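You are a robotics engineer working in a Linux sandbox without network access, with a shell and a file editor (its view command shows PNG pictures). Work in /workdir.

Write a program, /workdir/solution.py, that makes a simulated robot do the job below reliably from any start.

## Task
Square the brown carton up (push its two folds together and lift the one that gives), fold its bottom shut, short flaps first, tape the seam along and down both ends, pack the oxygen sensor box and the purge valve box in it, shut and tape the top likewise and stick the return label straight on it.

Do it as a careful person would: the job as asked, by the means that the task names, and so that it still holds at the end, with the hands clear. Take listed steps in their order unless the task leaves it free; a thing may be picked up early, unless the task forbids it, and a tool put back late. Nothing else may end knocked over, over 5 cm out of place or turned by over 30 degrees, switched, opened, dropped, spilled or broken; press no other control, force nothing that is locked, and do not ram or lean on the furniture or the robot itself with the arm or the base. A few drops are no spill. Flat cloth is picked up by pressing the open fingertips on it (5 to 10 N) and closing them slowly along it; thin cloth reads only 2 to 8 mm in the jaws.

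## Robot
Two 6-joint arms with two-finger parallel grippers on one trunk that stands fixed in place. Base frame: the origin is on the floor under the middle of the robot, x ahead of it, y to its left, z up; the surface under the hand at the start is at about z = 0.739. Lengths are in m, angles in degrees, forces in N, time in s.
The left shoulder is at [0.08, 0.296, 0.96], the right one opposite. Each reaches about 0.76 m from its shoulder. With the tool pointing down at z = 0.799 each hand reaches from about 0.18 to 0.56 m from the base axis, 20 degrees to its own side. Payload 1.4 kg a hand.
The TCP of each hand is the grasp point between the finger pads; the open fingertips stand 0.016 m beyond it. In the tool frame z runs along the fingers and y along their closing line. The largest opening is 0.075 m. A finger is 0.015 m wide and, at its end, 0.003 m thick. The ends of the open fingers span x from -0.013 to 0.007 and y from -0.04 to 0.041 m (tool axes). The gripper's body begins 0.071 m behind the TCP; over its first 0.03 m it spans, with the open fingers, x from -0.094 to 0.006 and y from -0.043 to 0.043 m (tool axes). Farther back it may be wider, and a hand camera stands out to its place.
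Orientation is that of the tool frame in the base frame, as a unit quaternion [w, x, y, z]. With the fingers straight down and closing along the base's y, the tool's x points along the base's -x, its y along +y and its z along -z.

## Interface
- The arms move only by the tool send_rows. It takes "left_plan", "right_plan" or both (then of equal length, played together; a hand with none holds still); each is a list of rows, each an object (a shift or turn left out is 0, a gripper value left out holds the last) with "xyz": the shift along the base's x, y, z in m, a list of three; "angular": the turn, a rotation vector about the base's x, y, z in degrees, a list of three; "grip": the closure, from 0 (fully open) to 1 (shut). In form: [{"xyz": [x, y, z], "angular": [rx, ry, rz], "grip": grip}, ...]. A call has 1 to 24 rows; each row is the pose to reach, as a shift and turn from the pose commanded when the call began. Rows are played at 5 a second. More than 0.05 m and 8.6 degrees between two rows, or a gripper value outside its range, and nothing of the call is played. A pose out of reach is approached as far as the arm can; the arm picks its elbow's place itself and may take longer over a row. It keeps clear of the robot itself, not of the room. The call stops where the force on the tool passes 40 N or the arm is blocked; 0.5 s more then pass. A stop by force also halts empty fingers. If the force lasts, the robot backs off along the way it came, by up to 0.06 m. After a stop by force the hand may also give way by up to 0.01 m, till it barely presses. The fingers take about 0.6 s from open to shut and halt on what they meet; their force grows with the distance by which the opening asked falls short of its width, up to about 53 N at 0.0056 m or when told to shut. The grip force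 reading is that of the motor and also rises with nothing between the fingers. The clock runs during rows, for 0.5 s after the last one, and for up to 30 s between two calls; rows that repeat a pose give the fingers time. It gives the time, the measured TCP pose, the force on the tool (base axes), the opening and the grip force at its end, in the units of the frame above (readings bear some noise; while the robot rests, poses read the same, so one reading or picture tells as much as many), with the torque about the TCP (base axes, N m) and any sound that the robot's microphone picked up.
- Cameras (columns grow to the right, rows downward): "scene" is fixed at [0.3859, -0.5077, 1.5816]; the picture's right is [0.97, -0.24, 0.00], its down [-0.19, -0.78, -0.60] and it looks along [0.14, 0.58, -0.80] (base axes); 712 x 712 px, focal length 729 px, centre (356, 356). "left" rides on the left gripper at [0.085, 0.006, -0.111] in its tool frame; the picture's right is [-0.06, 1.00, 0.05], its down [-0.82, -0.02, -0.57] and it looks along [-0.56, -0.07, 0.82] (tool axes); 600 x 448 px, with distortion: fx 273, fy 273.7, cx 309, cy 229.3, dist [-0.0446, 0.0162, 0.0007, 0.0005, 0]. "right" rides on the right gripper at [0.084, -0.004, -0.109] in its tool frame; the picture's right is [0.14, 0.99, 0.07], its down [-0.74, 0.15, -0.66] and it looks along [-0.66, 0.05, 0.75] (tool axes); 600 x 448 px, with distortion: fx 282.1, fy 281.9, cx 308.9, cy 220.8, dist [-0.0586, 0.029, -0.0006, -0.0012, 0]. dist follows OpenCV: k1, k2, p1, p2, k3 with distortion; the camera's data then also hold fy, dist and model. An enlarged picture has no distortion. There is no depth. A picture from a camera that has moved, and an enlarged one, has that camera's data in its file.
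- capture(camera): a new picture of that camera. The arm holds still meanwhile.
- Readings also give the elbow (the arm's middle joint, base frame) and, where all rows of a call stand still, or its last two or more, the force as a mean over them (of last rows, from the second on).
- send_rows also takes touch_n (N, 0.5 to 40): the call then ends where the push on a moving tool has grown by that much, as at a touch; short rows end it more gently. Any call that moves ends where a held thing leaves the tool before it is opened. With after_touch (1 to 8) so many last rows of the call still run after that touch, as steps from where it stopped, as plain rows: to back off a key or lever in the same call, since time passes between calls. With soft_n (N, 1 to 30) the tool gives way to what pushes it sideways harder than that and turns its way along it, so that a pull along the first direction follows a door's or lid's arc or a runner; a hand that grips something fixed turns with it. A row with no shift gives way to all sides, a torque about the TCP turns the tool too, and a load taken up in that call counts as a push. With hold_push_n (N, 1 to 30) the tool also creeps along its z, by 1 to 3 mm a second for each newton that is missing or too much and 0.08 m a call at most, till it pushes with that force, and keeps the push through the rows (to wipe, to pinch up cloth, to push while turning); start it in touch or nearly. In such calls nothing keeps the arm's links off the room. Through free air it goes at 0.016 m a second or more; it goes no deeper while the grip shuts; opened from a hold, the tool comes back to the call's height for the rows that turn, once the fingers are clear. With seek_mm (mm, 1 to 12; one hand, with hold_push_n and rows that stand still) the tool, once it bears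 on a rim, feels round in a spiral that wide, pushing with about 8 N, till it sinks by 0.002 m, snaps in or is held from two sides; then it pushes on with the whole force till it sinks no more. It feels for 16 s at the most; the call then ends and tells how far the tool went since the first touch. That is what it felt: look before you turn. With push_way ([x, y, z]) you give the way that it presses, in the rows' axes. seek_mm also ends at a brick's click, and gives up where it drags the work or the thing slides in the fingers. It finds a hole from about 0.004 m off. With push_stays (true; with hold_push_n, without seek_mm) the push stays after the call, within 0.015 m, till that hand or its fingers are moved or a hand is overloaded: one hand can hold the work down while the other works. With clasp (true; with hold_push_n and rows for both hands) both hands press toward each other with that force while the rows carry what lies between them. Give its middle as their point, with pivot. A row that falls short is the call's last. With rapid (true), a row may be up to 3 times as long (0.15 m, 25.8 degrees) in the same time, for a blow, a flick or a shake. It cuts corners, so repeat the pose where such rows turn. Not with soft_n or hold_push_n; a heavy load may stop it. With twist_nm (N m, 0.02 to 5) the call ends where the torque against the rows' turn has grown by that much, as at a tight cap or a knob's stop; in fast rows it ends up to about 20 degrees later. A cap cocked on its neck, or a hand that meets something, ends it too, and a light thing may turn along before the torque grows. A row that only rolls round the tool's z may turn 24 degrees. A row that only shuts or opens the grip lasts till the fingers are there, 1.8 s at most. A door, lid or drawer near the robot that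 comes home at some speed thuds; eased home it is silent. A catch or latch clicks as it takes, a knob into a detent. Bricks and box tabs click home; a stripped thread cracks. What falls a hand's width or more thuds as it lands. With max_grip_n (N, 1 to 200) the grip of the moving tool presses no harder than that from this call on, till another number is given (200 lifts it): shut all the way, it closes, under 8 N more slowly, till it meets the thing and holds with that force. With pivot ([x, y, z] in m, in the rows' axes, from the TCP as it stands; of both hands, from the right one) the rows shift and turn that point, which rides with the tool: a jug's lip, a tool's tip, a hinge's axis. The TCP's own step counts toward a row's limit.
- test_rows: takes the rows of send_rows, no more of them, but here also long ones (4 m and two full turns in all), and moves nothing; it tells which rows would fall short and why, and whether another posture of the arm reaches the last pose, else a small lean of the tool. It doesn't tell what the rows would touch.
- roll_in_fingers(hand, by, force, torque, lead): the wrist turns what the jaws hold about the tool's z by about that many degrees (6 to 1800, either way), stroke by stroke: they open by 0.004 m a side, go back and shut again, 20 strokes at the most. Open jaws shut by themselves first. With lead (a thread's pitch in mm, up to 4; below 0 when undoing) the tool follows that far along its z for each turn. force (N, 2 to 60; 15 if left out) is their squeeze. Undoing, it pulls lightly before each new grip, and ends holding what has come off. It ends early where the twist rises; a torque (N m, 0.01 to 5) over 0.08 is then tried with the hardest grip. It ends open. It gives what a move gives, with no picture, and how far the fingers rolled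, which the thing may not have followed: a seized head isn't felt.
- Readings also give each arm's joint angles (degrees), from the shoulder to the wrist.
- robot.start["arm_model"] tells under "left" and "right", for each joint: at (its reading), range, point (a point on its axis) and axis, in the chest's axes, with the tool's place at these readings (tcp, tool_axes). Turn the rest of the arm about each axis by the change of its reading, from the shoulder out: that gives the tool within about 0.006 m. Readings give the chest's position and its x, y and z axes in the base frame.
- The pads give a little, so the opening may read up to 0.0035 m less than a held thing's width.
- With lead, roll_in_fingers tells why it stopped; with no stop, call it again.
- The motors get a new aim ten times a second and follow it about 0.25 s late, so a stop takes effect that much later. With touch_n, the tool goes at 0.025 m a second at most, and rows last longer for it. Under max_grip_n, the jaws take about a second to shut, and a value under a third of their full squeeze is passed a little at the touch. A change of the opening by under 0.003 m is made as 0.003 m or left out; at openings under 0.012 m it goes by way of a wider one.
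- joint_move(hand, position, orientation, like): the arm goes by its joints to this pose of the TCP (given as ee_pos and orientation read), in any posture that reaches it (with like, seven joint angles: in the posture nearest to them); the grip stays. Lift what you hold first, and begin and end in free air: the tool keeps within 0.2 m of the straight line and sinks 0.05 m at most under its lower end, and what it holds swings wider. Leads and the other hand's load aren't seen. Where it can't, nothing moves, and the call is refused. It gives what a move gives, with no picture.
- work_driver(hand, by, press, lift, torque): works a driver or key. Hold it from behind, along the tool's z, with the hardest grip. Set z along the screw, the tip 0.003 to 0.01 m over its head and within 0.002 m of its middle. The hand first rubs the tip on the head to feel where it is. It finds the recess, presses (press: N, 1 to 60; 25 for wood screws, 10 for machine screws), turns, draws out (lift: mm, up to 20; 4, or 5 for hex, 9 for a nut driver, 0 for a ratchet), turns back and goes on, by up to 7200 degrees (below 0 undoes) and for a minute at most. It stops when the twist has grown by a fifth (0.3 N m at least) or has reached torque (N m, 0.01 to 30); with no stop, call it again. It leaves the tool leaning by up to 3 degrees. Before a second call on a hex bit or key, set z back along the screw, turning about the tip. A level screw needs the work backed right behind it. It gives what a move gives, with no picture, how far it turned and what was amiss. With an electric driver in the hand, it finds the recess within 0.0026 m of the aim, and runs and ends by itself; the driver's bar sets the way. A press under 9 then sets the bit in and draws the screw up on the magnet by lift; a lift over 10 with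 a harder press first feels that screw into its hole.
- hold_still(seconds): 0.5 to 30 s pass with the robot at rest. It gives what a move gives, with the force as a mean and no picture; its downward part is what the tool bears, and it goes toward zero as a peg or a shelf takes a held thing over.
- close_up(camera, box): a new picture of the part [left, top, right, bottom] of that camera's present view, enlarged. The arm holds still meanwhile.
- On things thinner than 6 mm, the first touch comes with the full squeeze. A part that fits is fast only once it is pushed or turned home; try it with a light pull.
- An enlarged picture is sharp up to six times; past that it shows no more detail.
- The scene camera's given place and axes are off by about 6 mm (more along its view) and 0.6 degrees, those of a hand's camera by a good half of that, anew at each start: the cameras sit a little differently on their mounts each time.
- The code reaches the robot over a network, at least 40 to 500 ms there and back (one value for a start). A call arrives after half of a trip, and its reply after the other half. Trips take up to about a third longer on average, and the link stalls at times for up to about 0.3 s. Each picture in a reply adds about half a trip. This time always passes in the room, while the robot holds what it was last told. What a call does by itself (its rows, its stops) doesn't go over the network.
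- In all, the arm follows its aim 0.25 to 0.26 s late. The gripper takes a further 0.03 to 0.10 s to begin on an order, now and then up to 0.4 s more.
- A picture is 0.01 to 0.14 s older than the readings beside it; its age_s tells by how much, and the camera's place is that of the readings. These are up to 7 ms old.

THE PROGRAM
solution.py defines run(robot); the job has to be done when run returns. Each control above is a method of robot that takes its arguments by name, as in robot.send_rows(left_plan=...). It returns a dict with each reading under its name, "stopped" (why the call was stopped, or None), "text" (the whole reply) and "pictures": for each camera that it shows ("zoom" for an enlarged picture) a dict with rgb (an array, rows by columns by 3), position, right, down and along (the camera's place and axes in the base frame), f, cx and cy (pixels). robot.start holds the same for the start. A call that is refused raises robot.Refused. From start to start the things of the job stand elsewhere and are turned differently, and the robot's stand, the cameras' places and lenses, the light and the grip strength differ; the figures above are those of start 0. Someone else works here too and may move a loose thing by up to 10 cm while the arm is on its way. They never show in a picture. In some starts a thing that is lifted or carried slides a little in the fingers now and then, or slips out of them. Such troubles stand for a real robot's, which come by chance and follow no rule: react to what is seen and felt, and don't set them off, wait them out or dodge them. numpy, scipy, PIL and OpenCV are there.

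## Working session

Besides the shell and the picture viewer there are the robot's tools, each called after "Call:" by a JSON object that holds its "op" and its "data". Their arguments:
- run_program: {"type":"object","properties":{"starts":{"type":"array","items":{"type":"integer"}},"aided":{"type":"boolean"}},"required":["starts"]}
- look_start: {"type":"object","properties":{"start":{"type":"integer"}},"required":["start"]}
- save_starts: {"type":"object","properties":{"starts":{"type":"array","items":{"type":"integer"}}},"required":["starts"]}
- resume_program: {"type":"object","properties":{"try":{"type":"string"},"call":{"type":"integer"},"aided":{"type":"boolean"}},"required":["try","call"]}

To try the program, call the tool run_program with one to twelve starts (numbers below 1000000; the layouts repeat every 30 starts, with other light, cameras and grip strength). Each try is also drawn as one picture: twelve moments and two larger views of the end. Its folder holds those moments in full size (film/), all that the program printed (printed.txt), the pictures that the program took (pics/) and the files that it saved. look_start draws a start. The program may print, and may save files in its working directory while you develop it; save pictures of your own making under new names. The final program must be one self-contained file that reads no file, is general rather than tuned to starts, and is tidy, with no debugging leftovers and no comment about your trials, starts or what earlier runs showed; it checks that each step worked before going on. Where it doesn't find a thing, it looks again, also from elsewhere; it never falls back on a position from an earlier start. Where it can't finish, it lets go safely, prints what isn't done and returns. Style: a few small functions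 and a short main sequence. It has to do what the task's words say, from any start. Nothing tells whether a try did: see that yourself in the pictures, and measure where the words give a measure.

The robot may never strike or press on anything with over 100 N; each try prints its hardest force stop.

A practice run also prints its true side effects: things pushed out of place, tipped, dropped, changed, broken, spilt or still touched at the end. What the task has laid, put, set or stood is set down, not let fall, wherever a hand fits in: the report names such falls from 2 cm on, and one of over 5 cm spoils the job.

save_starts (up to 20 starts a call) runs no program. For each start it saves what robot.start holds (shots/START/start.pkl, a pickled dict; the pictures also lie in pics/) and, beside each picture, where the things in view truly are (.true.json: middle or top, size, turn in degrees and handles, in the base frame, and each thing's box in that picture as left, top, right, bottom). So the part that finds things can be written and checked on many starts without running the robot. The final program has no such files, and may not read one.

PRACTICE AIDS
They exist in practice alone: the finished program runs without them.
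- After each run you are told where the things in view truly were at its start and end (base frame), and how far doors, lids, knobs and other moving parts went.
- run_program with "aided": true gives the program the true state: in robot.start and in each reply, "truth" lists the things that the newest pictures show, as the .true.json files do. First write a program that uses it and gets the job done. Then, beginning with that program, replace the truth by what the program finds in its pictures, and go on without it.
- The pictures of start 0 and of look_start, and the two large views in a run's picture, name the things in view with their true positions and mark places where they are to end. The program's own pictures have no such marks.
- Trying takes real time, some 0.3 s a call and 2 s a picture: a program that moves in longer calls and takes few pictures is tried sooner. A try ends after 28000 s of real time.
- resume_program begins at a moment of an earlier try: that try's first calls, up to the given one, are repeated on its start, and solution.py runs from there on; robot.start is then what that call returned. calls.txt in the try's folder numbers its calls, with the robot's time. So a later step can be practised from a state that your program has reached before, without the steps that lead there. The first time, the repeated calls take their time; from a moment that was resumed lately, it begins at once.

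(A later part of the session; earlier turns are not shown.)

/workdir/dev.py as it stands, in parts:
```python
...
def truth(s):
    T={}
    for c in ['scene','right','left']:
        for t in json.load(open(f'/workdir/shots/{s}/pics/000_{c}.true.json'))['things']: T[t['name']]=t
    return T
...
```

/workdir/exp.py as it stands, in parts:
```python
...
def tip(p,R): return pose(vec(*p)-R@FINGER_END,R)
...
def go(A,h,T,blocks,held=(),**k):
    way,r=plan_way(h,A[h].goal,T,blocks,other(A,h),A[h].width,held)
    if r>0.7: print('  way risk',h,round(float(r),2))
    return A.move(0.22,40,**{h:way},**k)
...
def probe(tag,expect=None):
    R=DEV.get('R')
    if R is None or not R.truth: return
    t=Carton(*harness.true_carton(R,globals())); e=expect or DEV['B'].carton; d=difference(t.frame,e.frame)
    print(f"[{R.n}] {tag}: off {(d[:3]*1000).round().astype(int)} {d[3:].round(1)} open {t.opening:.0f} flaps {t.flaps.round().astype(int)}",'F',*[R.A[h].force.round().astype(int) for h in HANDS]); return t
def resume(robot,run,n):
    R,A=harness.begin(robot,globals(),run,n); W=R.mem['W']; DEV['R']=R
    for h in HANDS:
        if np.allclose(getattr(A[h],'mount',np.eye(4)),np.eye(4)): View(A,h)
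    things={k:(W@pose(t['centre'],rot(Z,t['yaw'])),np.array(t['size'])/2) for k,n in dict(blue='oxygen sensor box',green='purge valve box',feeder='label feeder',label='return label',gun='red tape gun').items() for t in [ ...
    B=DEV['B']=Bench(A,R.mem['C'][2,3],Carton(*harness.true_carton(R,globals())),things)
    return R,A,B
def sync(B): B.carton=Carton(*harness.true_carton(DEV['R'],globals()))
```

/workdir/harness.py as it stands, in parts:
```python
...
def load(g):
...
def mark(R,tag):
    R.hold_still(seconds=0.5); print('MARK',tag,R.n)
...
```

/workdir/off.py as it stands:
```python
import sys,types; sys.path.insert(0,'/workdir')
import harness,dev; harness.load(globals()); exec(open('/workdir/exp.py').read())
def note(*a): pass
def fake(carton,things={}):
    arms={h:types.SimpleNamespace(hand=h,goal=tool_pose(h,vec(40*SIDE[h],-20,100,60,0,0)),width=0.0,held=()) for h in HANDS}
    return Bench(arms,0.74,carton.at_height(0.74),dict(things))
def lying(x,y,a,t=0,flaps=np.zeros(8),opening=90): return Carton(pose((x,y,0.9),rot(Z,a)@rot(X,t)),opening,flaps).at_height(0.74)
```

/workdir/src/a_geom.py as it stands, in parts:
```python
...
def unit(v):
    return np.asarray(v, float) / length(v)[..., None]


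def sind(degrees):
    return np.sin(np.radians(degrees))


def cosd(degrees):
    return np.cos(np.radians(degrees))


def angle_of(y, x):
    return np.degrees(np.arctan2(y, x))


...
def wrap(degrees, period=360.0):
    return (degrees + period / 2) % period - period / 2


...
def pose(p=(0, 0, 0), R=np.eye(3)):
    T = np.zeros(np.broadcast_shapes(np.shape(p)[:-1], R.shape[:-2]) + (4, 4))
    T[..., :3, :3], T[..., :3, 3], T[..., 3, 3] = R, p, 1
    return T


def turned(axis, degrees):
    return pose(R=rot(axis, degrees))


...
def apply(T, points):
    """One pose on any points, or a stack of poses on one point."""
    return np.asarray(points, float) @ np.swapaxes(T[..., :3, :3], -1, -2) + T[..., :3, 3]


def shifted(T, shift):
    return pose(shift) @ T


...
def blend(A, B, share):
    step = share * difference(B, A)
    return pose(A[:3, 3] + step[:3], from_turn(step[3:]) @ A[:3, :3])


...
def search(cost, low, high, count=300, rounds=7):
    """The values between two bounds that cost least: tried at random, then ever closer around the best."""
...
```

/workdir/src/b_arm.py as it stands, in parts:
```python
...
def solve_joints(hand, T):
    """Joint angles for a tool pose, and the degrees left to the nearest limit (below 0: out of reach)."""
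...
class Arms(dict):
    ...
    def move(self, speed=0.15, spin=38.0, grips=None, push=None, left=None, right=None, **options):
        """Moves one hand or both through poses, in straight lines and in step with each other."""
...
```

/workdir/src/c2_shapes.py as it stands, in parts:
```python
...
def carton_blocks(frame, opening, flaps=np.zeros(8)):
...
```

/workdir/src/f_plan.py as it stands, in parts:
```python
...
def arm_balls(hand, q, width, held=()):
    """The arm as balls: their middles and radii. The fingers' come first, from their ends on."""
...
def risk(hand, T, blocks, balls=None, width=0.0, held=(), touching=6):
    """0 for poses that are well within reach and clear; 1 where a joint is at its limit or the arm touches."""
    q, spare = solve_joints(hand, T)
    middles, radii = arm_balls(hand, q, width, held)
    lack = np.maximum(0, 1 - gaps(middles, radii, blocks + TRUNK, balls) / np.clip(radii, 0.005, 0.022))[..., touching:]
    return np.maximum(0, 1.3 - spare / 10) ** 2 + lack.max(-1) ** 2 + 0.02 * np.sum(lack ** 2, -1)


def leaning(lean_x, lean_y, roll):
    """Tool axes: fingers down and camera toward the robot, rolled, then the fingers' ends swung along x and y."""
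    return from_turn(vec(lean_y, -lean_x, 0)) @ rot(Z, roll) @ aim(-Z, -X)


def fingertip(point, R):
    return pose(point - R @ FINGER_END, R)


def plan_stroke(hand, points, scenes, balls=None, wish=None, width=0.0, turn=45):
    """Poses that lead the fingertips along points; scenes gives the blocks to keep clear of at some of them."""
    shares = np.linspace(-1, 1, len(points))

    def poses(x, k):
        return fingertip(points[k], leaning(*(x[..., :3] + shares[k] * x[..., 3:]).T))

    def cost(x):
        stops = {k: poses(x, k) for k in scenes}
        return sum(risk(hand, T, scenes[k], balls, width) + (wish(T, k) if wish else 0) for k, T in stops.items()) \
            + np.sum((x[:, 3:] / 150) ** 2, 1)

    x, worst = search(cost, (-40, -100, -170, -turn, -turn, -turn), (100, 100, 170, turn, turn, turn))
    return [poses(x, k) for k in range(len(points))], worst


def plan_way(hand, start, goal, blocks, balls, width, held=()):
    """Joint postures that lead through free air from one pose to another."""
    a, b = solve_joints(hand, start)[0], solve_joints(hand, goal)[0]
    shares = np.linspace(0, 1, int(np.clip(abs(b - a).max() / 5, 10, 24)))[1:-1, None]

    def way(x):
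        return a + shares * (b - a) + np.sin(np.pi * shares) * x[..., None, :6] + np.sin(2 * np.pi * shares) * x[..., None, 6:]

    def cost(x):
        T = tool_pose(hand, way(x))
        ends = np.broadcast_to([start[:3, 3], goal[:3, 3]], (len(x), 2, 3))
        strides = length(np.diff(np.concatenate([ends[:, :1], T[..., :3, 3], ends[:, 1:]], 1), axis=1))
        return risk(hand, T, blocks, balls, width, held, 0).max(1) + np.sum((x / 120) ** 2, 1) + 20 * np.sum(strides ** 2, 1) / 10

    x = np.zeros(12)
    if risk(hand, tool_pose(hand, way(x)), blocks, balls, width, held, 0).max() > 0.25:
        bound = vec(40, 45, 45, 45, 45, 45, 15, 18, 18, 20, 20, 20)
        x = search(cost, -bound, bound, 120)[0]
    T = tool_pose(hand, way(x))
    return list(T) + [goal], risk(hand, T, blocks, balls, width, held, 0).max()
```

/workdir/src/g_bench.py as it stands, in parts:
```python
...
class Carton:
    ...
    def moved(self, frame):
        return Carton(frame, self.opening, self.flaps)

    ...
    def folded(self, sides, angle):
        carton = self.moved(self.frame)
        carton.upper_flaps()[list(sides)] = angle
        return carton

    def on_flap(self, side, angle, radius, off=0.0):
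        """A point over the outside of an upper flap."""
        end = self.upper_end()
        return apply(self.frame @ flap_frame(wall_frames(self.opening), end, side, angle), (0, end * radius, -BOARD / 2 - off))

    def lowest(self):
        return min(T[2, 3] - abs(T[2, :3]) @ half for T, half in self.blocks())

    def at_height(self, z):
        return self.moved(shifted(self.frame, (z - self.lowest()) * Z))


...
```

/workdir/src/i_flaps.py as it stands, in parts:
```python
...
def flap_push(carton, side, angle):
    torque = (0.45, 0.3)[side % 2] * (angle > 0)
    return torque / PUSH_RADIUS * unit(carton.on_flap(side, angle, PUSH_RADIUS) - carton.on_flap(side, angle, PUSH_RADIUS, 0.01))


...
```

Call:
{"op": "resume_program", "data": {"try": "040_start0", "call": 101, "aided": true}}

```text
start 0: the program ran to its end; ended at 238 s after 39 calls; force stops 0; side effects: ship carton front bottom is still touched; ship carton back bottom is still touched; picture: runs/041_start0/film.png
truly, at the start (base frame, m): brown carton middle [0.465, -0.003, 0.741], turned -92.0 degrees; oxygen sensor box middle [0.473, 0.309, 0.757], turned 55.0 degrees; brown carton inside top [0.42, -0.001, 0.827], turned -92.0 degrees; purge valve box middle [0.351, 0.18, 0.76], turned -25.0 degrees; return label middle [0.58, 0.249, 0.814], turned -88.0 degrees; brown carton front bottom flap middle [0.371, 0.001, 0.741], turned to 0.0 degrees (shut 90.0, open 0.0); brown carton left bottom flap middle [0.376, 0.036, 0.748], turned to 0.0 degrees (shut 90.0, open 0.0); brown carton back bottom flap middle [0.364, -0.168, 0.751], turned to 0.0 degrees (shut 90.0, open 0.0); brown carton right bottom flap middle [0.366, -0.204, 0.744], turned to -0.0 degrees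 (shut 90.0, open 0.0); brown carton left wall middle [0.466, 0.033, 0.748], turned to 2.0 degrees (shut 90.0, open 0.0); brown carton back wall middle [0.458, -0.172, 0.751], turned to 178.0 degrees (shut 90.0, open 0.0); brown carton right wall middle [0.456, -0.208, 0.744], turned to 2.0 degrees (shut 90.0, open 0.0); brown carton left top flap middle [0.556, 0.029, 0.748], turned to 0.0 degrees (shut 90.0, open 0.0); brown carton front top flap middle [0.558, -0.006, 0.741], turned to 0.0 degrees (shut 90.0, open 0.0); brown carton back top flap middle [0.551, -0.176, 0.751], turned to 0.0 degrees (shut 90.0, open 0.0); label feeder middle [0.606, 0.25, 0.776], turned -88.0 degrees
truly, at the end (base frame, m): brown carton middle [0.361, -0.101, 0.875], turned -102.0 degrees; oxygen sensor box middle [0.473, 0.309, 0.757], turned 55.0 degrees; brown carton inside top [0.446, -0.12, 0.92], turned -102.0 degrees; purge valve box middle [0.357, 0.227, 0.76], turned -2.0 degrees; return label middle [0.58, 0.249, 0.814], turned -88.0 degrees; brown carton back bottom flap middle [0.526, -0.137, 0.969], turned to 7.0 degrees (shut 90.0, open 0.0); brown carton front bottom flap middle [0.366, -0.103, 0.969], turned to 7.1 degrees (shut 90.0, open 0.0); brown carton back wall middle [0.531, -0.138, 0.875], turned to 90.1 degrees (shut 90.0, open 0.0); brown carton right bottom flap middle [0.429, -0.199, 0.937], turned to 70.2 degrees (shut 90.0, open 0.0); brown carton left bottom flap middle [0.463, -0.04, 0.937], turned to 70.2 degrees (shut 90.0, open 0.0); brown carton front top flap middle [0.358, -0.101, 0.782], turned to -3.8 degrees (shut 90.0, open 0.0); brown carton right wall middle [0.42, -0.239, 0.875], turned to 89.9 degrees (shut 90.0, open 0.0); brown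 carton back top flap middle [0.529, -0.138, 0.782], turned to 2.2 degrees (shut 90.0, open 0.0); brown carton right top flap middle [0.42, -0.239, 0.785], turned to -0.0 degrees (shut 90.0, open 0.0); red tape gun middle [0.543, -0.431, 0.768], turned 33.0 degrees; leaflet middle [0.837, -0.071, 0.872], turned -88.0 degrees
truly, parts that move: brown carton front bottom flap turns from 90 (shut) to 0 (open) degrees: 0 at the start, 0 to 7.1 on the way, 7.1 at the end; brown carton left bottom flap turns from 90 (shut) to 0 (open) degrees: 0 at the start, 0 to 132.5 on the way, 70.2 at the end; brown carton back bottom flap turns from 90 (shut) to 0 (open) degrees: 0 at the start, -1.2 to 7 on the way, 7 at the end; brown carton right bottom flap turns from 90 (shut) to 0 (open) degrees: -0 at the start, -1.3 to 133.1 on the way, 70.2 at the end; brown carton left wall turns from 90 (shut) to 0 (open) degrees: 2 at the start, 2 to 90.6 on the way, 89.9 at the end; brown carton back wall turns from 90 (shut) to 0 (open) degrees: 178 at the start, 88.2 to 178 on the way, 90.1 at the end; brown carton right wall turns from 90 (shut) to 0 (open) degrees: 2 at the start, 2 to 91.8 on the way, 89.9 at the end; brown carton left top flap turns from 90 (shut) to 0 (open) degrees: 0 at the start, 0 to 3.1 on the way, 3 at the end
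  fold (3, 1) 0.03
[107] fold 20: off [0 3 0] [-0.1  0.1 -0.3] open 90 flaps [ 1 19 -1 18  1  0 -1  3] F [-3  5  1] [ 1 -4  3]
[110] fold 55: off [0 3 0] [-0.1 -0.  -0.2] open 90 flaps [ 1 51 -1 53  1  0  0  3] F [-2  5  3] [ 0 -2  5]
[113] fold 90: off [0 3 0] [-0.  -0.  -0.2] open 90 flaps [ 1 89 -1 95  1  0  0  3] F [-6  3  2] [2 1 5]
[116] fold 125: off [0 3 0] [ 0.  -0.1 -0.2] open 90 flaps [  1 133  -1 132   1   0   0   3] F [-1  0  3] [-2  2  4]
[118] back: off [0 4 0] [-0.   0.  -0.1] open 90 flaps [ 1 86 -1 88  1  0  0  3] F [-1  1 -1] [ 3 -1  0]
[120] back: off [0 4 0] [-0.  -0.  -0.2] open 90 flaps [ 1 70 -1 70  1  0  0  3] F [ 4 -2  0] [-1  0 -2]
[122] again: off [2 3 0] [-0.   0.1 -0.3] open 90 flaps [  1 115  -1 111   0   0   0   3] F [ 2 -1  3] [1 2 4]
[125] back: off [1 2 0] [ 0.   0.1 -0.2] open 90 flaps [ 1 70 -1 70  0  0  0  3] F [ 5 -3  1] [-2  0 -2]
MARK short 128
  fold (0, 2) 6.09
[133] fold 20: off [1 5 0] [-0.1 -0.  -4.4] open 90 flaps [ 7 70  7 70  0  0  0  3] F [-12   4   0] [10 -3  1]
[136] fold 55: off [3 5 0] [ 0.1 -0.1 -4.5] open 90 flaps [ 7 70  7 70 -1  0  2  3] F [-14   2   4] [13 -6 11]
[139] fold 90: off [12  5  0] [-0.  -0.  -3.3] open 90 flaps [ 7 70  7 70 -4  0  2  3] F [-17   7  16] [ 6 -6 18]
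MARK long 140
```

```bash
cd /workdir && cat > solution.py <<'E'
import sys; sys.path.insert(0,'/workdir')
import harness,dev; harness.load(globals()); exec(open('/workdir/exp.py').read())
def run(robot):
    R,A,B=resume(robot,'041_start0',128); c=B.carton; u=c.frame[:3,0]
    S=dict(left=LEFT,right=RIGHT)
    def P(a,r=0.055):
        lean=np.interp(a,(60,90,130,160,175),(35,30,18,4,-2))
        return {h:fingertip(c.on_flap(S[h],a,r,0.007),aim(SIDE[h]*u*sind(lean)-Z*cosd(lean),-SIDE[h]*u)) for h in HANDS}
    for a in (50,90,130,175): print(a,[solve_joints(h,T)[0].round() for h,T in P(a).items()])
    for h,T in P(55).items(): B.go(h,T,1)
    A.move(**P(90))
    for a in (110,130,145,155,165,175):
        A.move(0.05,push={h:flap_push(c,S[h],a) for h in HANDS},**P(a)); t=probe(a)
        if t.flaps[1]<a-15: break
    A.move(**P(130));A.move(**P(100));A.move(**P(55)); probe('rest')
    A.move(**{h:shifted(A[h].goal,(0,SIDE[h]*0.1,0.05)) for h in HANDS}); sync(B); mark(R,'short')
E
```

```text
(no output)
```

Call:
{"op": "resume_program", "data": {"try": "041_start0", "call": 128, "aided": true}}

```text
start 0: the program ran to its end; ended at 240 s after 23 calls; force stops 0; side effects: none; picture: runs/042_start0/film.png
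truly, at the start (base frame, m): brown carton middle [0.465, -0.003, 0.741], turned -92.0 degrees; oxygen sensor box middle [0.473, 0.309, 0.757], turned 55.0 degrees; brown carton inside top [0.42, -0.001, 0.827], turned -92.0 degrees; purge valve box middle [0.351, 0.18, 0.76], turned -25.0 degrees; return label middle [0.58, 0.249, 0.814], turned -88.0 degrees; brown carton front bottom flap middle [0.371, 0.001, 0.741], turned to 0.0 degrees (shut 90.0, open 0.0); brown carton left bottom flap middle [0.376, 0.036, 0.748], turned to 0.0 degrees (shut 90.0, open 0.0); brown carton back bottom flap middle [0.364, -0.168, 0.751], turned to 0.0 degrees (shut 90.0, open 0.0); brown carton right bottom flap middle [0.366, -0.204, 0.744], turned to -0.0 degrees (shut 90.0, open 0.0); brown carton left wall middle [0.466, 0.033, 0.748], turned to 2.0 degrees (shut 90.0, open 0.0); brown carton back wall middle [0.458, -0.172, 0.751], turned to 178.0 degrees (shut 90.0, open 0.0); brown carton right wall middle [0.456, -0.208, 0.744], turned to 2.0 degrees (shut 90.0, open 0.0); brown carton left top flap middle [0.556, 0.029, 0.748], turned to 0.0 degrees (shut 90.0, open 0.0); brown carton front top flap middle [0.558, -0.006, 0.741], turned to 0.0 degrees (shut 90.0, open 0.0); brown carton back top flap middle [0.551, -0.176, 0.751], turned to 0.0 degrees (shut 90.0, open 0.0); label feeder middle [0.606, 0.25, 0.776], turned -88.0 degrees
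truly, at the end (base frame, m): brown carton middle [0.362, -0.091, 0.875], turned -112.0 degrees; oxygen sensor box middle [0.473, 0.309, 0.757], turned 55.0 degrees; brown carton inside top [0.442, -0.123, 0.92], turned -112.0 degrees; purge valve box middle [0.357, 0.227, 0.76], turned -2.0 degrees; return label middle [0.58, 0.249, 0.814], turned -88.0 degrees; brown carton right bottom flap middle [0.412, -0.202, 0.909], turned to 107.7 degrees (shut 90.0, open 0.0); brown carton right wall middle [0.395, -0.239, 0.875], turned to 87.6 degrees (shut 90.0, open 0.0); brown carton left bottom flap middle [0.47, -0.051, 0.909], turned to 107.4 degrees (shut 90.0, open 0.0); brown carton left wall middle [0.487, -0.013, 0.875], turned to 87.6 degrees (shut 90.0, open 0.0); brown carton front bottom flap middle [0.362, -0.091, 0.969], turned to 0.7 degrees (shut 90.0, open 0.0); brown carton back bottom flap middle [0.521, -0.162, 0.969], turned to -1.2 degrees (shut 90.0, open 0.0); brown carton back wall middle [0.52, -0.162, 0.875], turned to 92.4 degrees (shut 90.0, open 0.0); brown carton right top flap middle [0.395, -0.239, 0.786], turned to -0.0 degrees (shut 90.0, open 0.0); brown carton left top flap middle [0.486, -0.016, 0.786], turned to 3.0 degrees (shut 90.0, open 0.0); brown carton back top flap middle [0.52, -0.162, 0.782], turned to 0.2 degrees (shut 90.0, open 0.0); brown carton front top flap middle [0.362, -0.091, 0.782], turned to 0.6 degrees (shut 90.0, open 0.0)
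truly, parts that move: brown carton front bottom flap turns from 90 (shut) to 0 (open) degrees: 0 at the start, 0 to 0.7 on the way, 0.7 at the end; brown carton left bottom flap turns from 90 (shut) to 0 (open) degrees: 0 at the start, 0 to 172 on the way, 107.4 at the end; brown carton back bottom flap turns from 90 (shut) to 0 (open) degrees: 0 at the start, -1.2 to 0 on the way, -1.2 at the end; brown carton right bottom flap turns from 90 (shut) to 0 (open) degrees: -0 at the start, -1.3 to 172 on the way, 107.7 at the end; brown carton left wall turns from 90 (shut) to 0 (open) degrees: 2 at the start, 2 to 90.6 on the way, 87.6 at the end; brown carton back wall turns from 90 (shut) to 0 (open) degrees: 178 at the start, 89.4 to 178 on the way, 92.4 at the end; brown carton right wall turns from 90 (shut) to 0 (open) degrees: 2 at the start, 2 to 90.6 on the way, 87.6 at the end; brown carton left top flap turns from 90 (shut) to 0 (open) degrees: 0 at the start, 0 to 3.1 on the way, 3 at the end
50 [array([-34.,  45.,  45.,  73.,  31.,  59.]), array([  5.,  15.,  90.,  66., -34., -74.])]
90 [array([-37.,  50.,  43.,  71.,  26.,  57.]), array([ 10.,  17.,  94.,  59., -28., -69.])]
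130 [array([-41.,  59.,  33.,  78.,  15.,  56.]), array([ 15.,  22.,  95.,  56., -17., -66.])]
175 [array([-43.,  72.,  14.,  95.,  -2.,  54.]), array([ 19.,  28.,  92.,  60.,   2., -63.])]
[134] 110: off [-1  0  0] [0.  0.  0.1] open 90 flaps [  1 110  -1 114   1   0   0   3] F [-4  2  1] [1 2 3]
[136] 130: off [-1  0  0] [-0.   0.   0.1] open 90 flaps [  1 130  -1 129   1   0   0   3] F [ 1 -2  2] [0 2 3]
[138] 145: off [-1  0  0] [-0.  -0.   0.1] open 90 flaps [  1 146  -1 150   1   0   0   3] F [-7  4  1] [-1  2  2]
[140] 155: off [-1  0  0] [-0.  -0.   0.1] open 90 flaps [  1 156  -1 165   1   0   0   3] F [ 2 -5  1] [-3  2  1]
[142] 165: off [0 3 0] [-0.1 -0.1  0.1] open 88 flaps [  1 169  -1 172   1   0   0   3] F [-7  2 -1] [-1  2  1]
[144] 175: off [0 4 1] [ 0.3 -0.1 -1.3] open 78 flaps [  1 172  -1 172   1   0   0   3] F [-7  2 -3] [1 4 2]
[148] rest: off [ 7 -2  0] [ -0.1  -0.1 -13.2] open 88 flaps [  1 108  -1 107   1   0   0   3] F [ 2 -2  0] [ 1  0 -1]
MARK short 151
```

```bash
cd /workdir && cat tmp/lay.py; python3 tmp/lay.py
```

```text
import sys; sys.path.insert(0,'/workdir')
import dev,cv2,numpy as np
ims=[]
for s in range(20):
    T=dev.truth(s); p=dev.loadpic(f'/workdir/shots/{s}/pics/000_scene.png'); z=T['brown carton']['foot_top_z'][0] if 'brown carton' in T else .74
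    res=0.004; im=dev.topview(p,z,0.0,0.92,-0.85,0.55,res)//2+40
    P=lambda x,y:np.stack([(0.55-y)/res,(0.92-x)/res],-1)
    def box(c,sz,yaw,col):
        a=np.radians(yaw);u=np.array([np.cos(a),np.sin(a)]);v=np.array([-u[1],u[0]])
        q=np.array([np.array(c[:2])+i*u*sz[0]/2+j*v*sz[1]/2 for i,j in((1,1),(1,-1),(-1,-1),(-1,1))]); dev.line(im,P(q[:,0],q[:,1]),col,True)
    for n,col in (('oxygen sensor box',(60,120,255)),('purge valve box',(0,255,0)),('label feeder',(255,255,255)),('red tape gun',(255,0,0))):
        if n in T: box(T[n]['centre'],T[n]['size'],T[n]['yaw'],col)
    c=T.get('brown carton')
    if c: a=np.radians(c['yaw']); box(np.array(c['centre'][:2])+0.085*np.array([np.cos(a),np.sin(a)]),(0.41,0.274),c['yaw'],(255,200,0))
    for y in(.3,-.3): cv2.circle(im,tuple(P(0.06,y).astype(int)),4,(255,255,0),-1)
    cv2.drawMarker(im,tuple(P(0.42,-0.1).astype(int)),(255,0,255),0,8)
    cv2.putText(im,str(s),(4,16),0,0.55,(255,255,255)); ims.append(im)
dev.tile(ims,4)
```

View /workdir/tmp/s.png

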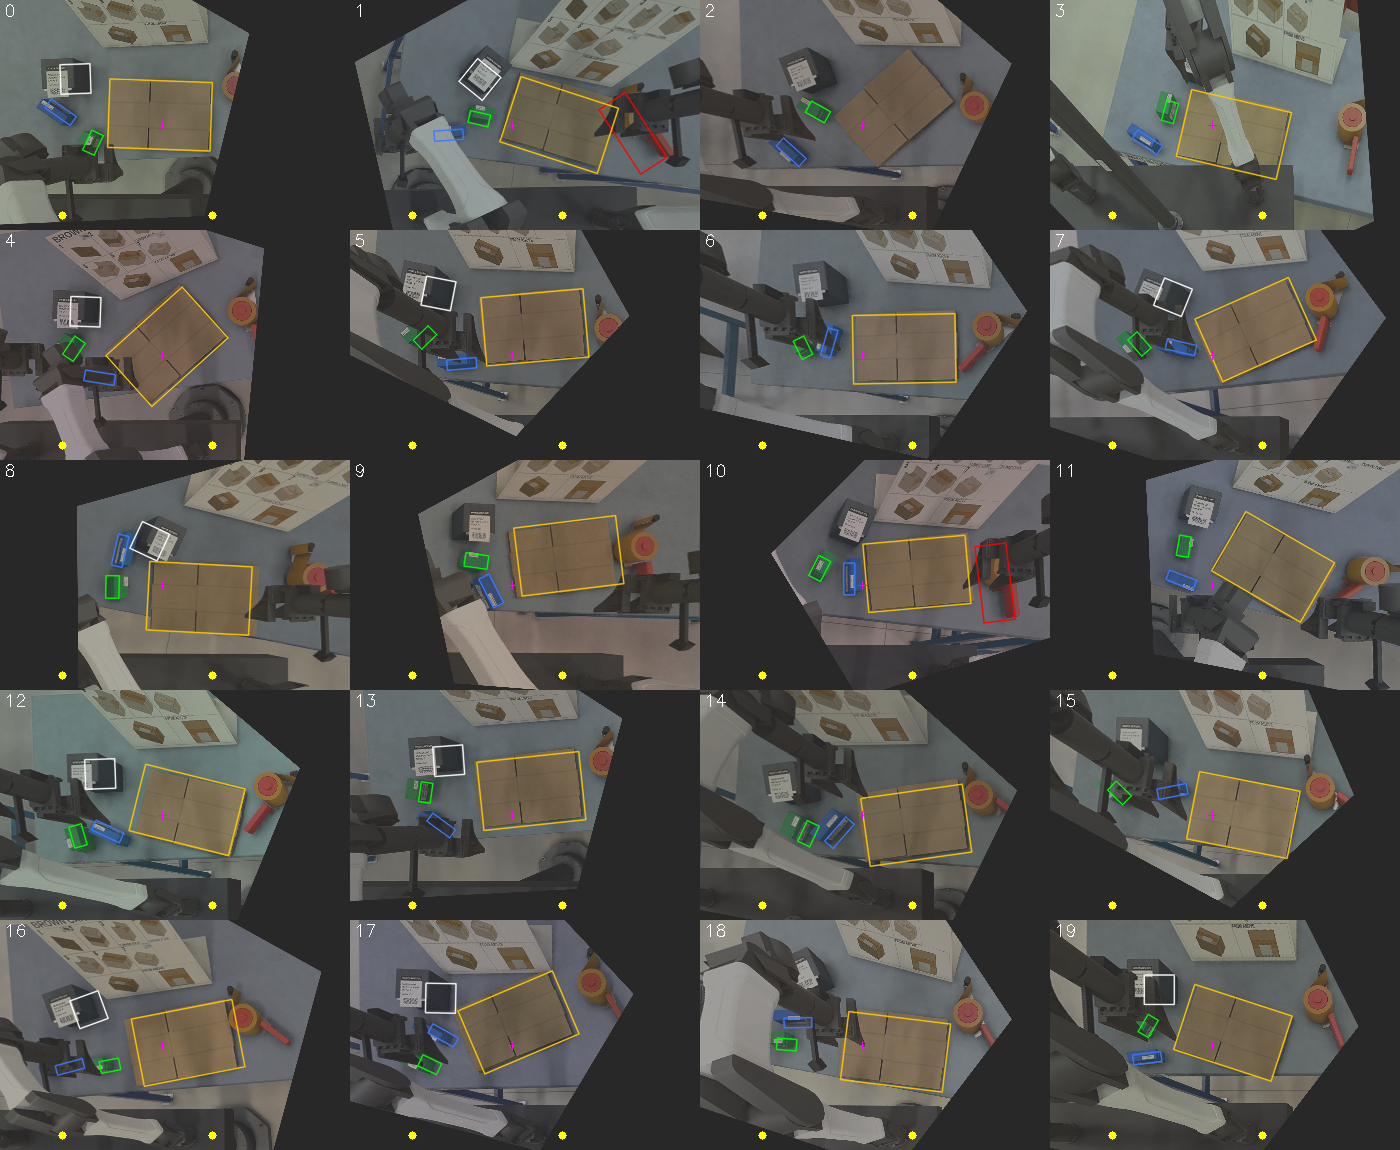

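```bash
cd /workdir && cp src/h_turn.py tmp/h_turn_bak2.py && python3 - <<'E'
import re
s=open('src/f_plan.py').read()
a=s.index('def plan_stroke'); b=s.index('def plan_way')
s=s[:a]+'''def plan_stroke(hand, points, scenes, wish=None, turn=40):
    """Poses that lead the shut fingertips along points; scenes gives the blocks and balls to avoid at some of them."""
    shares = np.linspace(-1, 1, len(points))

    def poses(x, k):
        return fingertip(points[k], leaning(*(x[..., :3] + shares[k] * x[..., 3:6] + shares[k] ** 2 * x[..., 6:]).T))

    def cost(x):
        stops = {k: poses(x, k) for k in scenes}
        return sum(risk(hand, T, *scenes[k]) + (wish(T, k) if wish else 0) for k, T in stops.items()) \\
            + np.sum((x[:, 3:] / 150) ** 2, 1)

    bound = np.r_[100, 100, 170, np.full(3, turn), np.full(3, turn / 2)]
    x, worst = search(cost, np.r_[-40, -bound[1:]], bound, 400, 9)
    return [poses(x, k) for k in range(len(points))], worst


'''+s[b:]
open('src/f_plan.py','w').write(s)
s=open('src/g_bench.py').read()
s=s.replace('''    def lowest(self):''','''    def balance(self):
        """Its centre of mass, in its own frame."""
        blocks = carton_blocks(np.eye(4), self.opening, self.flaps)
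        return np.average([T[:3, 3] for T, _ in blocks], axis=0, weights=[half.prod() for _, half in blocks])

    def lowest(self):''')
open('src/g_bench.py','w').write(s)
E
cat > src/h_turn.py <<'E'


# -------------------------------------------------------- turning the carton

def carry_carton(bench, goal):
    """Lifts the carton between two fingertips, so that it swings as it is to stand, and sets it down in that frame."""
    arms, carton = bench.arms, bench.carton
    pin = carton.balance() + 0.038 * goal[2, :3]
    end = carton.moved(goal).at_height(bench.level)
    tilt = wrap(angle_of(*goal[2, 1:3]) - angle_of(*carton.frame[2, 1:3]))
    stages = [carton.moved(carton.frame @ turned(X, share * tilt)).at_height(bench.level) for share in (0, 0.3, 0.6, 1)]
    start, stop = apply(carton.frame, pin), apply(end.frame, pin)
    heights = [apply(stage.frame, pin)[2] for stage in stages]
    top = max(heights) + 0.015
    points = [vec(*start[:2], z) for z in heights[:3] + [top]] + [vec(*stop[:2], top), stop]
    stages = [stage.moved(shifted(stage.frame, point - apply(stage.frame, pin))) for stage, point in zip(stages + [end, end], points)]
    stages[4:4] = [carton.moved(blend(stages[3].frame, stages[4].frame, share)) for share in (0.25, 0.5, 0.75)]
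    scenes = {k: (bench.blocks(stages[k]),) for k in (0, 3, 7, 8)}
    inward = {hand: [SIDE[hand] * stage.frame[:3, 0] for stage in stages] for hand in HANDS}
    paths = {}
    for hand in HANDS:
        tips = [apply(stage.frame, pin - SIDE[hand] * (LONG / 2 + BOARD + 0.002) * X) for stage in stages]
        paths[hand], cost = plan_stroke(hand, tips, scenes, lambda T, k: 0.3 * (1 - T[:, :3, 2] @ inward[hand][k]), 20)
        note("clasp", hand, cost, 0.4)

    def tips_at(k, gap=0.0):
        return {hand: shifted(paths[hand][k], -gap * inward[hand][k]) for hand in HANDS}

    def squeeze(k):
        return {hand: 4.5 * inward[hand][k] for hand in HANDS}

    for hand, T in tips_at(0, 0.02).items():
        bench.go(hand, T, 1)
    arms.move(0.05, **tips_at(0))
    arms.move(push=squeeze(0), **tips_at(0))
    arms.move(0.07, push=squeeze(0), **{hand: path[1:4] for hand, path in paths.items()})
    arms.move(0.1, push=squeeze(8), **{hand: path[4:8] for hand, path in paths.items()})
    arms.move(0.05, push=squeeze(8), **tips_at(8))
    arms.move(**tips_at(8))
    arms.move(0.08, **tips_at(8, 0.03))
    bench.carton = end
    probe("carried")
E
cat > src/i_flaps.py <<'E'


# --------------------------------------------------------- folding the flaps

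def flap_push(carton, side, angle, radius):
    """The force that bends a flap to that angle."""
    torque = (0.42, 0.3)[side % 2] * np.interp(angle, (0, 15, 130), (0, 0.3, 1))
    return torque / radius * unit(carton.on_flap(side, angle, radius) - carton.on_flap(side, angle, radius, 0.01))


def keeping_to(hand, carton, side):
    """A cost for poses in which the hand reaches over the middle of the carton, to where the other one works."""
    middle = carton.frame[:3, 3]
    outward = unit((carton.on_flap(side, 0, 0) - middle) * (1, 1, 0))

    def cost(T, _):
        middles, radii = arm_balls(hand, solve_joints(hand, T)[0], 0.0)
        return np.maximum(0, 1 - np.min(((middles - middle) @ outward - radii)[..., :44], -1) / 0.012) ** 2
    return cost


def side_toward(carton, way):
    return max(range(4), key=lambda side: unit(carton.on_flap(side, 0, 0) - carton.frame[:3, 3]) @ way)


def plan_short(bench):
    carton, angles = bench.carton, np.linspace(-18, 154, 11)
    sides = {hand: side_toward(carton, SIDE[hand] * Y) for hand in HANDS}
    scenes = {k: (bench.blocks(carton.folded((LEFT, RIGHT), max(angles[k], 0))),) for k in (0, 2, 4, 6, 8, 10)}
    plans = {hand: plan_stroke(hand, [carton.on_flap(side, a, 0.062, 0.006) for a in angles], scenes, keeping_to(hand, carton, side))
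             for hand, side in sides.items()}
    return angles, sides, plans


def plan_long(bench):
    carton, face = bench.carton, bench.carton.face()
    far, near = side_toward(carton, face[:3, 1]), side_toward(carton, -face[:3, 1])
    angles = ((-15, -18), (0, 0), (15, 20), (30, 40), (40, 60), (45, 76), (50, 90), (70, 90), (90, 90))
    straddle = aim(face[:3, :3] @ (1, 0, -1), -face[:3, 0])
    left = [fingertip(carton.on_flap(far, a, 0.07, 0.002) - 0.017 * face[:3, 1], straddle) for a, _ in angles]
    scenes = {k: (bench.blocks(carton.folded([far], max(angles[k][0], 0)).folded([near], max(angles[k][1], 0))),
                  arm_balls("left", solve_joints("left", left[k])[0], 0.034)) for k in (0, 3, 6, 8)}
    right, cost = plan_stroke("right", [carton.on_flap(near, b, np.interp(b, (40, 90), (0.062, 0.045)), 0.004) for _, b in angles], scenes)
    note("long", "right", cost)
    note("long", "left", max(risk("left", left[k], scenes[k][0], None, 0.034) for k in scenes))
    return angles, (far, near), left, right


def fold_long(bench):
    arms, carton = bench.arms, bench.carton
    angles, (far, near), left, right = plan_long(bench)
    bench.go("left", shifted(left[1], 0.04 * Z + 0.017 * carton.face()[:3, 1]), 0.55)
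    bench.go("right", right[0], 1)
    for k, (a, b) in enumerate(angles):
        arms.move(0.07, push=dict(left=flap_push(carton, far, a, 0.07), right=flap_push(carton, near, b, 0.055)), left=left[k], right=right[k])
        if k in (3, 6, 8): probe("long")
    arms.move(push=dict(left=-14 * Z, right=arms["right"].push), left=left[-1], right=right[-1])
    arms.move(right=shifted(right[-1], -0.06 * right[-1][:3, 2]))
    bench.carton = carton.folded(range(4), 90)
    probe("held")
E
cat > tmp/t.py <<'E'
exec(open('/workdir/off.py').read())
def note(*a): print(a[1],round(float(a[2]),2),end=' ')
for x,y in ((0.38,-0.03),(0.42,-0.03),(0.46,-0.03),(0.42,-0.08),(0.42,0.02)):
  for a in (-90,-75,-65,-55):
    B=fake(lying(x,y,a,-90)); print(x,y,a,end=' ')
    print('short',[round(float(p[1]),2) for p in plan_short(B)[2].values()],end=' long ')
    B.carton=B.carton.folded((1,3),90); plan_long(B); print()
E
python3 tmp/t.py
```

```text
0.38 -0.03 -90 short [0.12, 0.08] long right 0.0 left 0.09 
0.38 -0.03 -75 short [0.41, 0.38] long right 0.0 left 0.0 
0.38 -0.03 -65 short [0.64, 0.11] long right 0.0 left 0.0 
0.38 -0.03 -55 short [0.8, 0.27] long right 0.0 left 0.0 
0.42 -0.03 -90 short [0.08, 0.07] long right 0.0 left 3.65 
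0.42 -0.03 -75 short [0.34, 0.39] long right 0.0 left 0.0 
0.42 -0.03 -65 short [0.57, 0.34] long right 0.0 left 0.0 
0.42 -0.03 -55 short [0.76, 0.27] long right 0.0 left 0.0 
0.46 -0.03 -90 short [0.06, 0.17] long right 0.0 left 15.34 
0.46 -0.03 -75 short [0.29, 0.07] long right 0.0 left 2.15 
0.46 -0.03 -65 short [0.52, 0.32] long right 0.0 left 0.02 
0.46 -0.03 -55 short [0.71, 0.39] long right 0.01 left 0.0 
0.42 -0.08 -90 short [0.14, 0.06] long right 0.0 left 9.45 
0.42 -0.08 -75 short [0.44, 0.16] long right 0.0 left 0.53 
0.42 -0.08 -65 short [0.68, 0.08] long right 0.0 left 0.0 
0.42 -0.08 -55 short [0.81, 0.45] long right 0.0 left 0.0 
0.42 0.02 -90 short [0.06, 0.14] long right 0.0 left 1.62 
0.42 0.02 -75 short [0.23, 0.2] long right 0.0 left 0.0 
0.42 0.02 -65 short [0.45, 0.23] long right 0.0 left 0.0 
0.42 0.02 -55 short [0.68, 0.32] long right 0.0 left 0.0 
```

```bash
cd /workdir && cat >> src/i_flaps.py <<'E'


def fold_short(bench):
    arms, carton = bench.arms, bench.carton
    angles, sides, plans = plan_short(bench)
    paths = {hand: path for hand, (path, _) in plans.items()}
    for hand, path in paths.items():
        bench.go(hand, path[0], 1)
    for first, last in ((1, 3), (3, 5), (5, 7), (7, 9), (9, 11)):
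        arms.move(0.07, push={hand: flap_push(carton, side, angles[last - 1], 0.062) for hand, side in sides.items()},
                  **{hand: path[first:last] for hand, path in paths.items()})
    probe("bent")
    arms.move(0.1, **{hand: path[9:2:-1] for hand, path in paths.items()})
    arms.move(**{hand: shifted(path[3], 0.04 * Z - 0.1 * SIDE[hand] * carton.frame[:3, 0]) for hand, path in paths.items()})
    bench.carton = carton.folded((LEFT, RIGHT), 90)
    probe("short")
E
cat > solution.py <<'E'
import sys; sys.path.insert(0,'/workdir')
import harness,dev; harness.load(globals()); exec(open('/workdir/exp.py').read())
def run(robot):
    R,A,B=resume(robot,'019_start0',74)
    A.move(left=shifted(A['left'].goal,(-0.03,0,0.02)),right=shifted(A['right'].goal,(0,0,0.1))); sync(B)
    carry_carton(B,pose((0.42,-0.03,0.9),rot(Z,-70)@rot(X,-90))); sync(B); mark(R,'standing')
    fold_short(B); sync(B); mark(R,'short')
    fold_long(B); sync(B); mark(R,'long')
    G=R.mem['W']@pose((0.543,-0.431,0.768),rot(Z,33)); H=tip((-0.04,-0.0175,-0.014), aim([sind(40),0,-cosd(40)],-X))
    B.go('right',shifted(G@H,(0,0,0.07)),0.3); R.capture(camera='right'); print(R.truth['red tape gun'])
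E
sed -n 1,40p runs/023_start0/solution.py; cat runs/024_start0/solution.py
```

```text
import sys; sys.path.insert(0,'/workdir')
import harness,dev; harness.load(globals()); exec(open('/workdir/exp.py').read())
def run(robot):
    R,A=harness.begin(robot,globals(),'017_start0',25); C=R.mem['C']; W=R.mem['W']
    g=R.truth['red tape gun']; G=W@pose(g['centre'],rot(Z,g['yaw'])); env=harness.true_blocks(R,globals()); z=C[2,3]
    M=View(A,'left').mount
    H=tip((-0.04,-0.0175,-0.014),aim([sind(40),0,-cosd(40)],-X))
    go(A,'right',shifted(G@H,0.08*Z),env,grips=dict(right=0.3)); A.move(0.08,right=G@H); print('w',A.grip('right',1)); R.capture(camera='right')
    def rep(tag):
        zoom(R,A,'left',apply(A['right'].at()@inv(H),ROLLER)+0.02*X); g=R.fresh.get('red tape gun',{})
        print(R.n,tag,'roller',(apply(A['right'].at()@inv(H),ROLLER)-z*Z).round(3),A['right'].force,A['right'].width,'slip',g and (apply(H@inv(A['right'].at())@W,g['centre'])*1000).round(),[ (n,t) for n,t in R.fresh.items() if 'tape' in n and 'gun' not in n], [l for l in A.reply['text'].split('\n') if 'sound' in l or 'hear' in l])
    A.move(0.08,right=shifted(G@H,0.14*Z))
    def Q(x,h,a): T=gun_at(vec(x,-0.2,z+0.025+h),X,a)@H; return T
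    print(solve_joints('right',Q(.55,0,50)))
    A.move(right=Q(0.55,0.05,50))
    look_from(A,'left',vec(0.47,0.04,z+0.2),vec(0.5,-0.2,z+0.03),env,M); rep('over'); mark(R,'gun')
    A.move(0.04,right=Q(0.55,0,50)); A.move(right=Q(0.55,0,50),push=dict(right=-6*Z)); rep('press')
    for x in (0.52,0.47,0.42):
        A.move(0.04,right=Q(x,0,50),push=dict(right=-6*Z)); rep(x)
    mark(R,'laid')
    A.move(0.04,right=Q(0.39,0.03,50)); rep('lift')
import sys; sys.path.insert(0,'/workdir')
import harness,dev; harness.load(globals()); exec(open('/workdir/exp.py').read())
def run(robot):
    R,A=harness.begin(robot,globals(),'023_start0',36); C=R.mem['C']; W=R.mem['W']; z=C[2,3]
    H=tip((-0.04,-0.0175,-0.014),aim([sind(40),0,-cosd(40)],-X)); A['right'].carry(4.4,apply(inv(H),(0.02,0,0)),apply(inv(H),ROLLER))
    def rep(tag):
        Gn=A['right'].at()@inv(H); zoom(R,A,'left',apply(Gn,ROLLER)+0.02*X,90); g=R.fresh.get('red tape gun',{})
        print(R.n,tag,'roller',(apply(Gn,ROLLER)-z*Z).round(3),'axis',Gn[:3,2].round(2),A['right'].force,'slip',g and (apply(inv(Gn)@W,g['centre'])*1000).round(),g.get('tilt'),set(A.reply)-keys)
    def Q(x,h,a): return gun_at(vec(x,-0.2,z+0.025+h),X,a)@H
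    A.move(right=Q(0.5,0.03,50)); keys=set(A.reply); rep('over')
    for a,f in ((50,6),(50,16),(25,12),(85,12),(110,10)):
        A.move(right=Q(0.48,0.03,a)); A.move(0.04,right=Q(0.48,0,a)); A.move(right=Q(0.48,0,a),push=dict(right=-f*Z))
        A.move(0.04,right=Q(0.42,0,a),push=dict(right=-f*Z)); rep((a,f)); A.move(0.04,right=Q(0.42,0.03,a))
```

Call:
{"op": "resume_program", "data": {"try": "019_start0", "call": 74, "aided": true}}

```text
start 0: the program ran to its end; ended at 243 s after 57 calls; force stops 0; side effects: ship carton left bottom is still touched; picture: runs/043_start0/film.png
truly, at the start (base frame, m): brown carton middle [0.465, -0.003, 0.741], turned -92.0 degrees; oxygen sensor box middle [0.473, 0.309, 0.757], turned 55.0 degrees; brown carton inside top [0.42, -0.001, 0.827], turned -92.0 degrees; purge valve box middle [0.351, 0.18, 0.76], turned -25.0 degrees; return label middle [0.58, 0.249, 0.814], turned -88.0 degrees; brown carton front bottom flap middle [0.371, 0.001, 0.741], turned to 0.0 degrees (shut 90.0, open 0.0); brown carton left bottom flap middle [0.376, 0.036, 0.748], turned to 0.0 degrees (shut 90.0, open 0.0); brown carton back bottom flap middle [0.364, -0.168, 0.751], turned to 0.0 degrees (shut 90.0, open 0.0); brown carton right bottom flap middle [0.366, -0.204, 0.744], turned to -0.0 degrees (shut 90.0, open 0.0); brown carton left wall middle [0.466, 0.033, 0.748], turned to 2.0 degrees (shut 90.0, open 0.0); brown carton back wall middle [0.458, -0.172, 0.751], turned to 178.0 degrees (shut 90.0, open 0.0); brown carton right wall middle [0.456, -0.208, 0.744], turned to 2.0 degrees (shut 90.0, open 0.0); brown carton left top flap middle [0.556, 0.029, 0.748], turned to 0.0 degrees (shut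 90.0, open 0.0); brown carton front top flap middle [0.558, -0.006, 0.741], turned to 0.0 degrees (shut 90.0, open 0.0); brown carton back top flap middle [0.551, -0.176, 0.751], turned to 0.0 degrees (shut 90.0, open 0.0); label feeder middle [0.606, 0.25, 0.776], turned -88.0 degrees
truly, at the end (base frame, m): brown carton middle [0.385, 0.106, 0.741], turned -94.0 degrees; oxygen sensor box middle [0.473, 0.309, 0.757], turned 55.0 degrees; brown carton inside top [0.34, 0.109, 0.828], turned -94.0 degrees; purge valve box middle [0.367, 0.272, 0.76], turned 0.0 degrees; return label middle [0.58, 0.249, 0.814], turned -88.0 degrees; brown carton left bottom flap middle [0.298, 0.148, 0.756], turned to 0.4 degrees (shut 90.0, open 0.0); brown carton front bottom flap middle [0.291, 0.113, 0.741], turned to 0.1 degrees (shut 90.0, open 0.0); brown carton left wall middle [0.388, 0.141, 0.756], turned to 7.8 degrees (shut 90.0, open 0.0); red tape gun middle [0.543, -0.431, 0.768], turned 33.0 degrees; brown carton left top flap middle [0.477, 0.135, 0.756], turned to 0.6 degrees (shut 90.0, open 0.0); brown carton front top flap middle [0.478, 0.098, 0.741], turned to -0.0 degrees (shut 90.0, open 0.0); brown carton back bottom flap middle [0.278, -0.055, 0.767], turned to 0.9 degrees (shut 90.0, open 0.0); brown carton back wall middle [0.372, -0.062, 0.768], turned to 172.2 degrees (shut 90.0, open 0.0); brown carton right bottom flap middle [0.28, -0.091, 0.752], turned to -0.6 degrees (shut 90.0, open 0.0); brown carton right wall middle [0.369, -0.099, 0.752], turned to 7.8 degrees (shut 90.0, open 0.0); brown carton back top flap middle [0.466, -0.07, 0.767], turned to 0.8 degrees (shut 90.0, open 0.0)
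truly, parts that move: brown carton front bottom flap turns from 90 (shut) to 0 (open) degrees: 0 at the start, 0 to 7.5 on the way, 0.1 at the end; brown carton left bottom flap turns from 90 (shut) to 0 (open) degrees: 0 at the start, -1.1 to 1.3 on the way, 0.4 at the end; brown carton back bottom flap turns from 90 (shut) to 0 (open) degrees: 0 at the start, -1.2 to 4 on the way, 0.9 at the end; brown carton right bottom flap turns from 90 (shut) to 0 (open) degrees: -0 at the start, -1.3 to -0 on the way, -0.6 at the end; brown carton left wall turns from 90 (shut) to 0 (open) degrees: 2 at the start, 2 to 57.5 on the way, 7.8 at the end; brown carton back wall turns from 90 (shut) to 0 (open) degrees: 178 at the start, 76.2 to 178 on the way, 172.2 at the end; brown carton right wall turns from 90 (shut) to 0 (open) degrees: 2 at the start, 2 to 103.8 on the way, 7.8 at the end; brown carton left top flap turns from 90 (shut) to 0 (open) degrees: 0 at the start, 0 to 2.8 on the way, 0.6 at the end
[90] carried: off [-29  84 -50] [  0.3 -93.2 -45.8] open 58 flaps [ 4 -1  2 -1  0  0 -1  3] F [ 4 -3 -2] [ 1 -1  1]
MARK standing 92
[98] left hand out of reach, approached as far as the arm can row 3 (row 3: the arm would meet the other arm; short by 0.006 m and 4.0 degrees)
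[99] left hand out of reach, approached as far as the arm can row 2 (row 2: the arm would meet the other arm; short by 0.012 m and 8.0 degrees)
[100] right hand out of reach, approached as far as the arm can row 1 (row 1: the arm would meet the other arm; short by 0.014 m and 5.0 degrees)
[102] bent: off [ 43 -28 -18] [-8.9  3.5 13.7] open 50 flaps [ 1 -1  1  1  0  0 -1  2] F [ 0  0 -2] [ 0 -2  1]
[103] right hand out of reach, approached as far as the arm can row 11 (row 11: the arm would meet the other arm; short by 0.005 m and 3.0 degrees)
[105] short: off [ 42 -29 -19] [-8.9  3.4 14.8] open 49 flaps [ 1 -1  1  1  0  0 -1  2] F [-3 -2 -1] [ 0  4 -1]
MARK short 107
  long right 0.10
  long left 241.66
  way left 31.15
  clamp left 0mm 8deg [ -7.  76.  14. 116.  44.  77.]
[109] left hand out of reach, approached as far as the arm can row 4 (row 4: the arm is stretched; short by 0.006 m and 2.0 degrees)
  clamp left 0mm 9deg [ -4.  78.  14. 119.  55.  63.]
  clamp left 1mm 30deg [-17. 104.  14. 151.  48.  90.]
  clamp left 1mm 32deg [-17. 103.  14. 153.  48.  90.]
  clamp left 1mm 34deg [-17. 101.  14. 156.  47.  90.]
[117] long: off [-39  -2 -21] [ 0.   0.1 13.9] open 30 flaps [ 0 -1  1  1  0  0  1  2] F [ 5  0 -1] [-9 -2  0]
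  clamp left 1mm 36deg [-17. 101.  14. 157.  47.  90.]
  clamp left 1mm 36deg [-17. 100.  14. 157.  47.  90.]
  clamp left 1mm 36deg [-17. 100.  14. 158.  47.  90.]
[121] long: off [-60  14 -20] [-0.1 -0.  11.2] open 31 flaps [ 0 -1  1  1  0  0  1  1] F [ 2  0 -1] [5 1 0]
  clamp left 1mm 37deg [-17. 100.  14. 158.  46.  90.]
  clamp left 1mm 36deg [-17.  99.  14. 157.  46.  90.]
[124] long: off [-60  14 -19] [-0.   0.  11.3] open 31 flaps [ 0 -1  1  1  0  0  1  1] F [-4  0  1] [-1 -1  0]
  clamp left 1mm 20deg [-17. 103.  14. 138.  49.  94.]
[127] held: off [-59   3 -52] [ 0.  0. 11.] open 8 flaps [ 0 -1  1  0  0  0  1  1] F [-3  0  1] [-2  0  0]
MARK long 129
{'name': 'red tape gun', 'centre': [0.543, -0.431, 0.768], 'size': [0.307, 0.125, 0.058], 'yaw': 33.0, 'tilt': 0, 'foot_top_z': [0.739, 0.797], 'handles': [[0.473, -0.495, 0.768]]}
```

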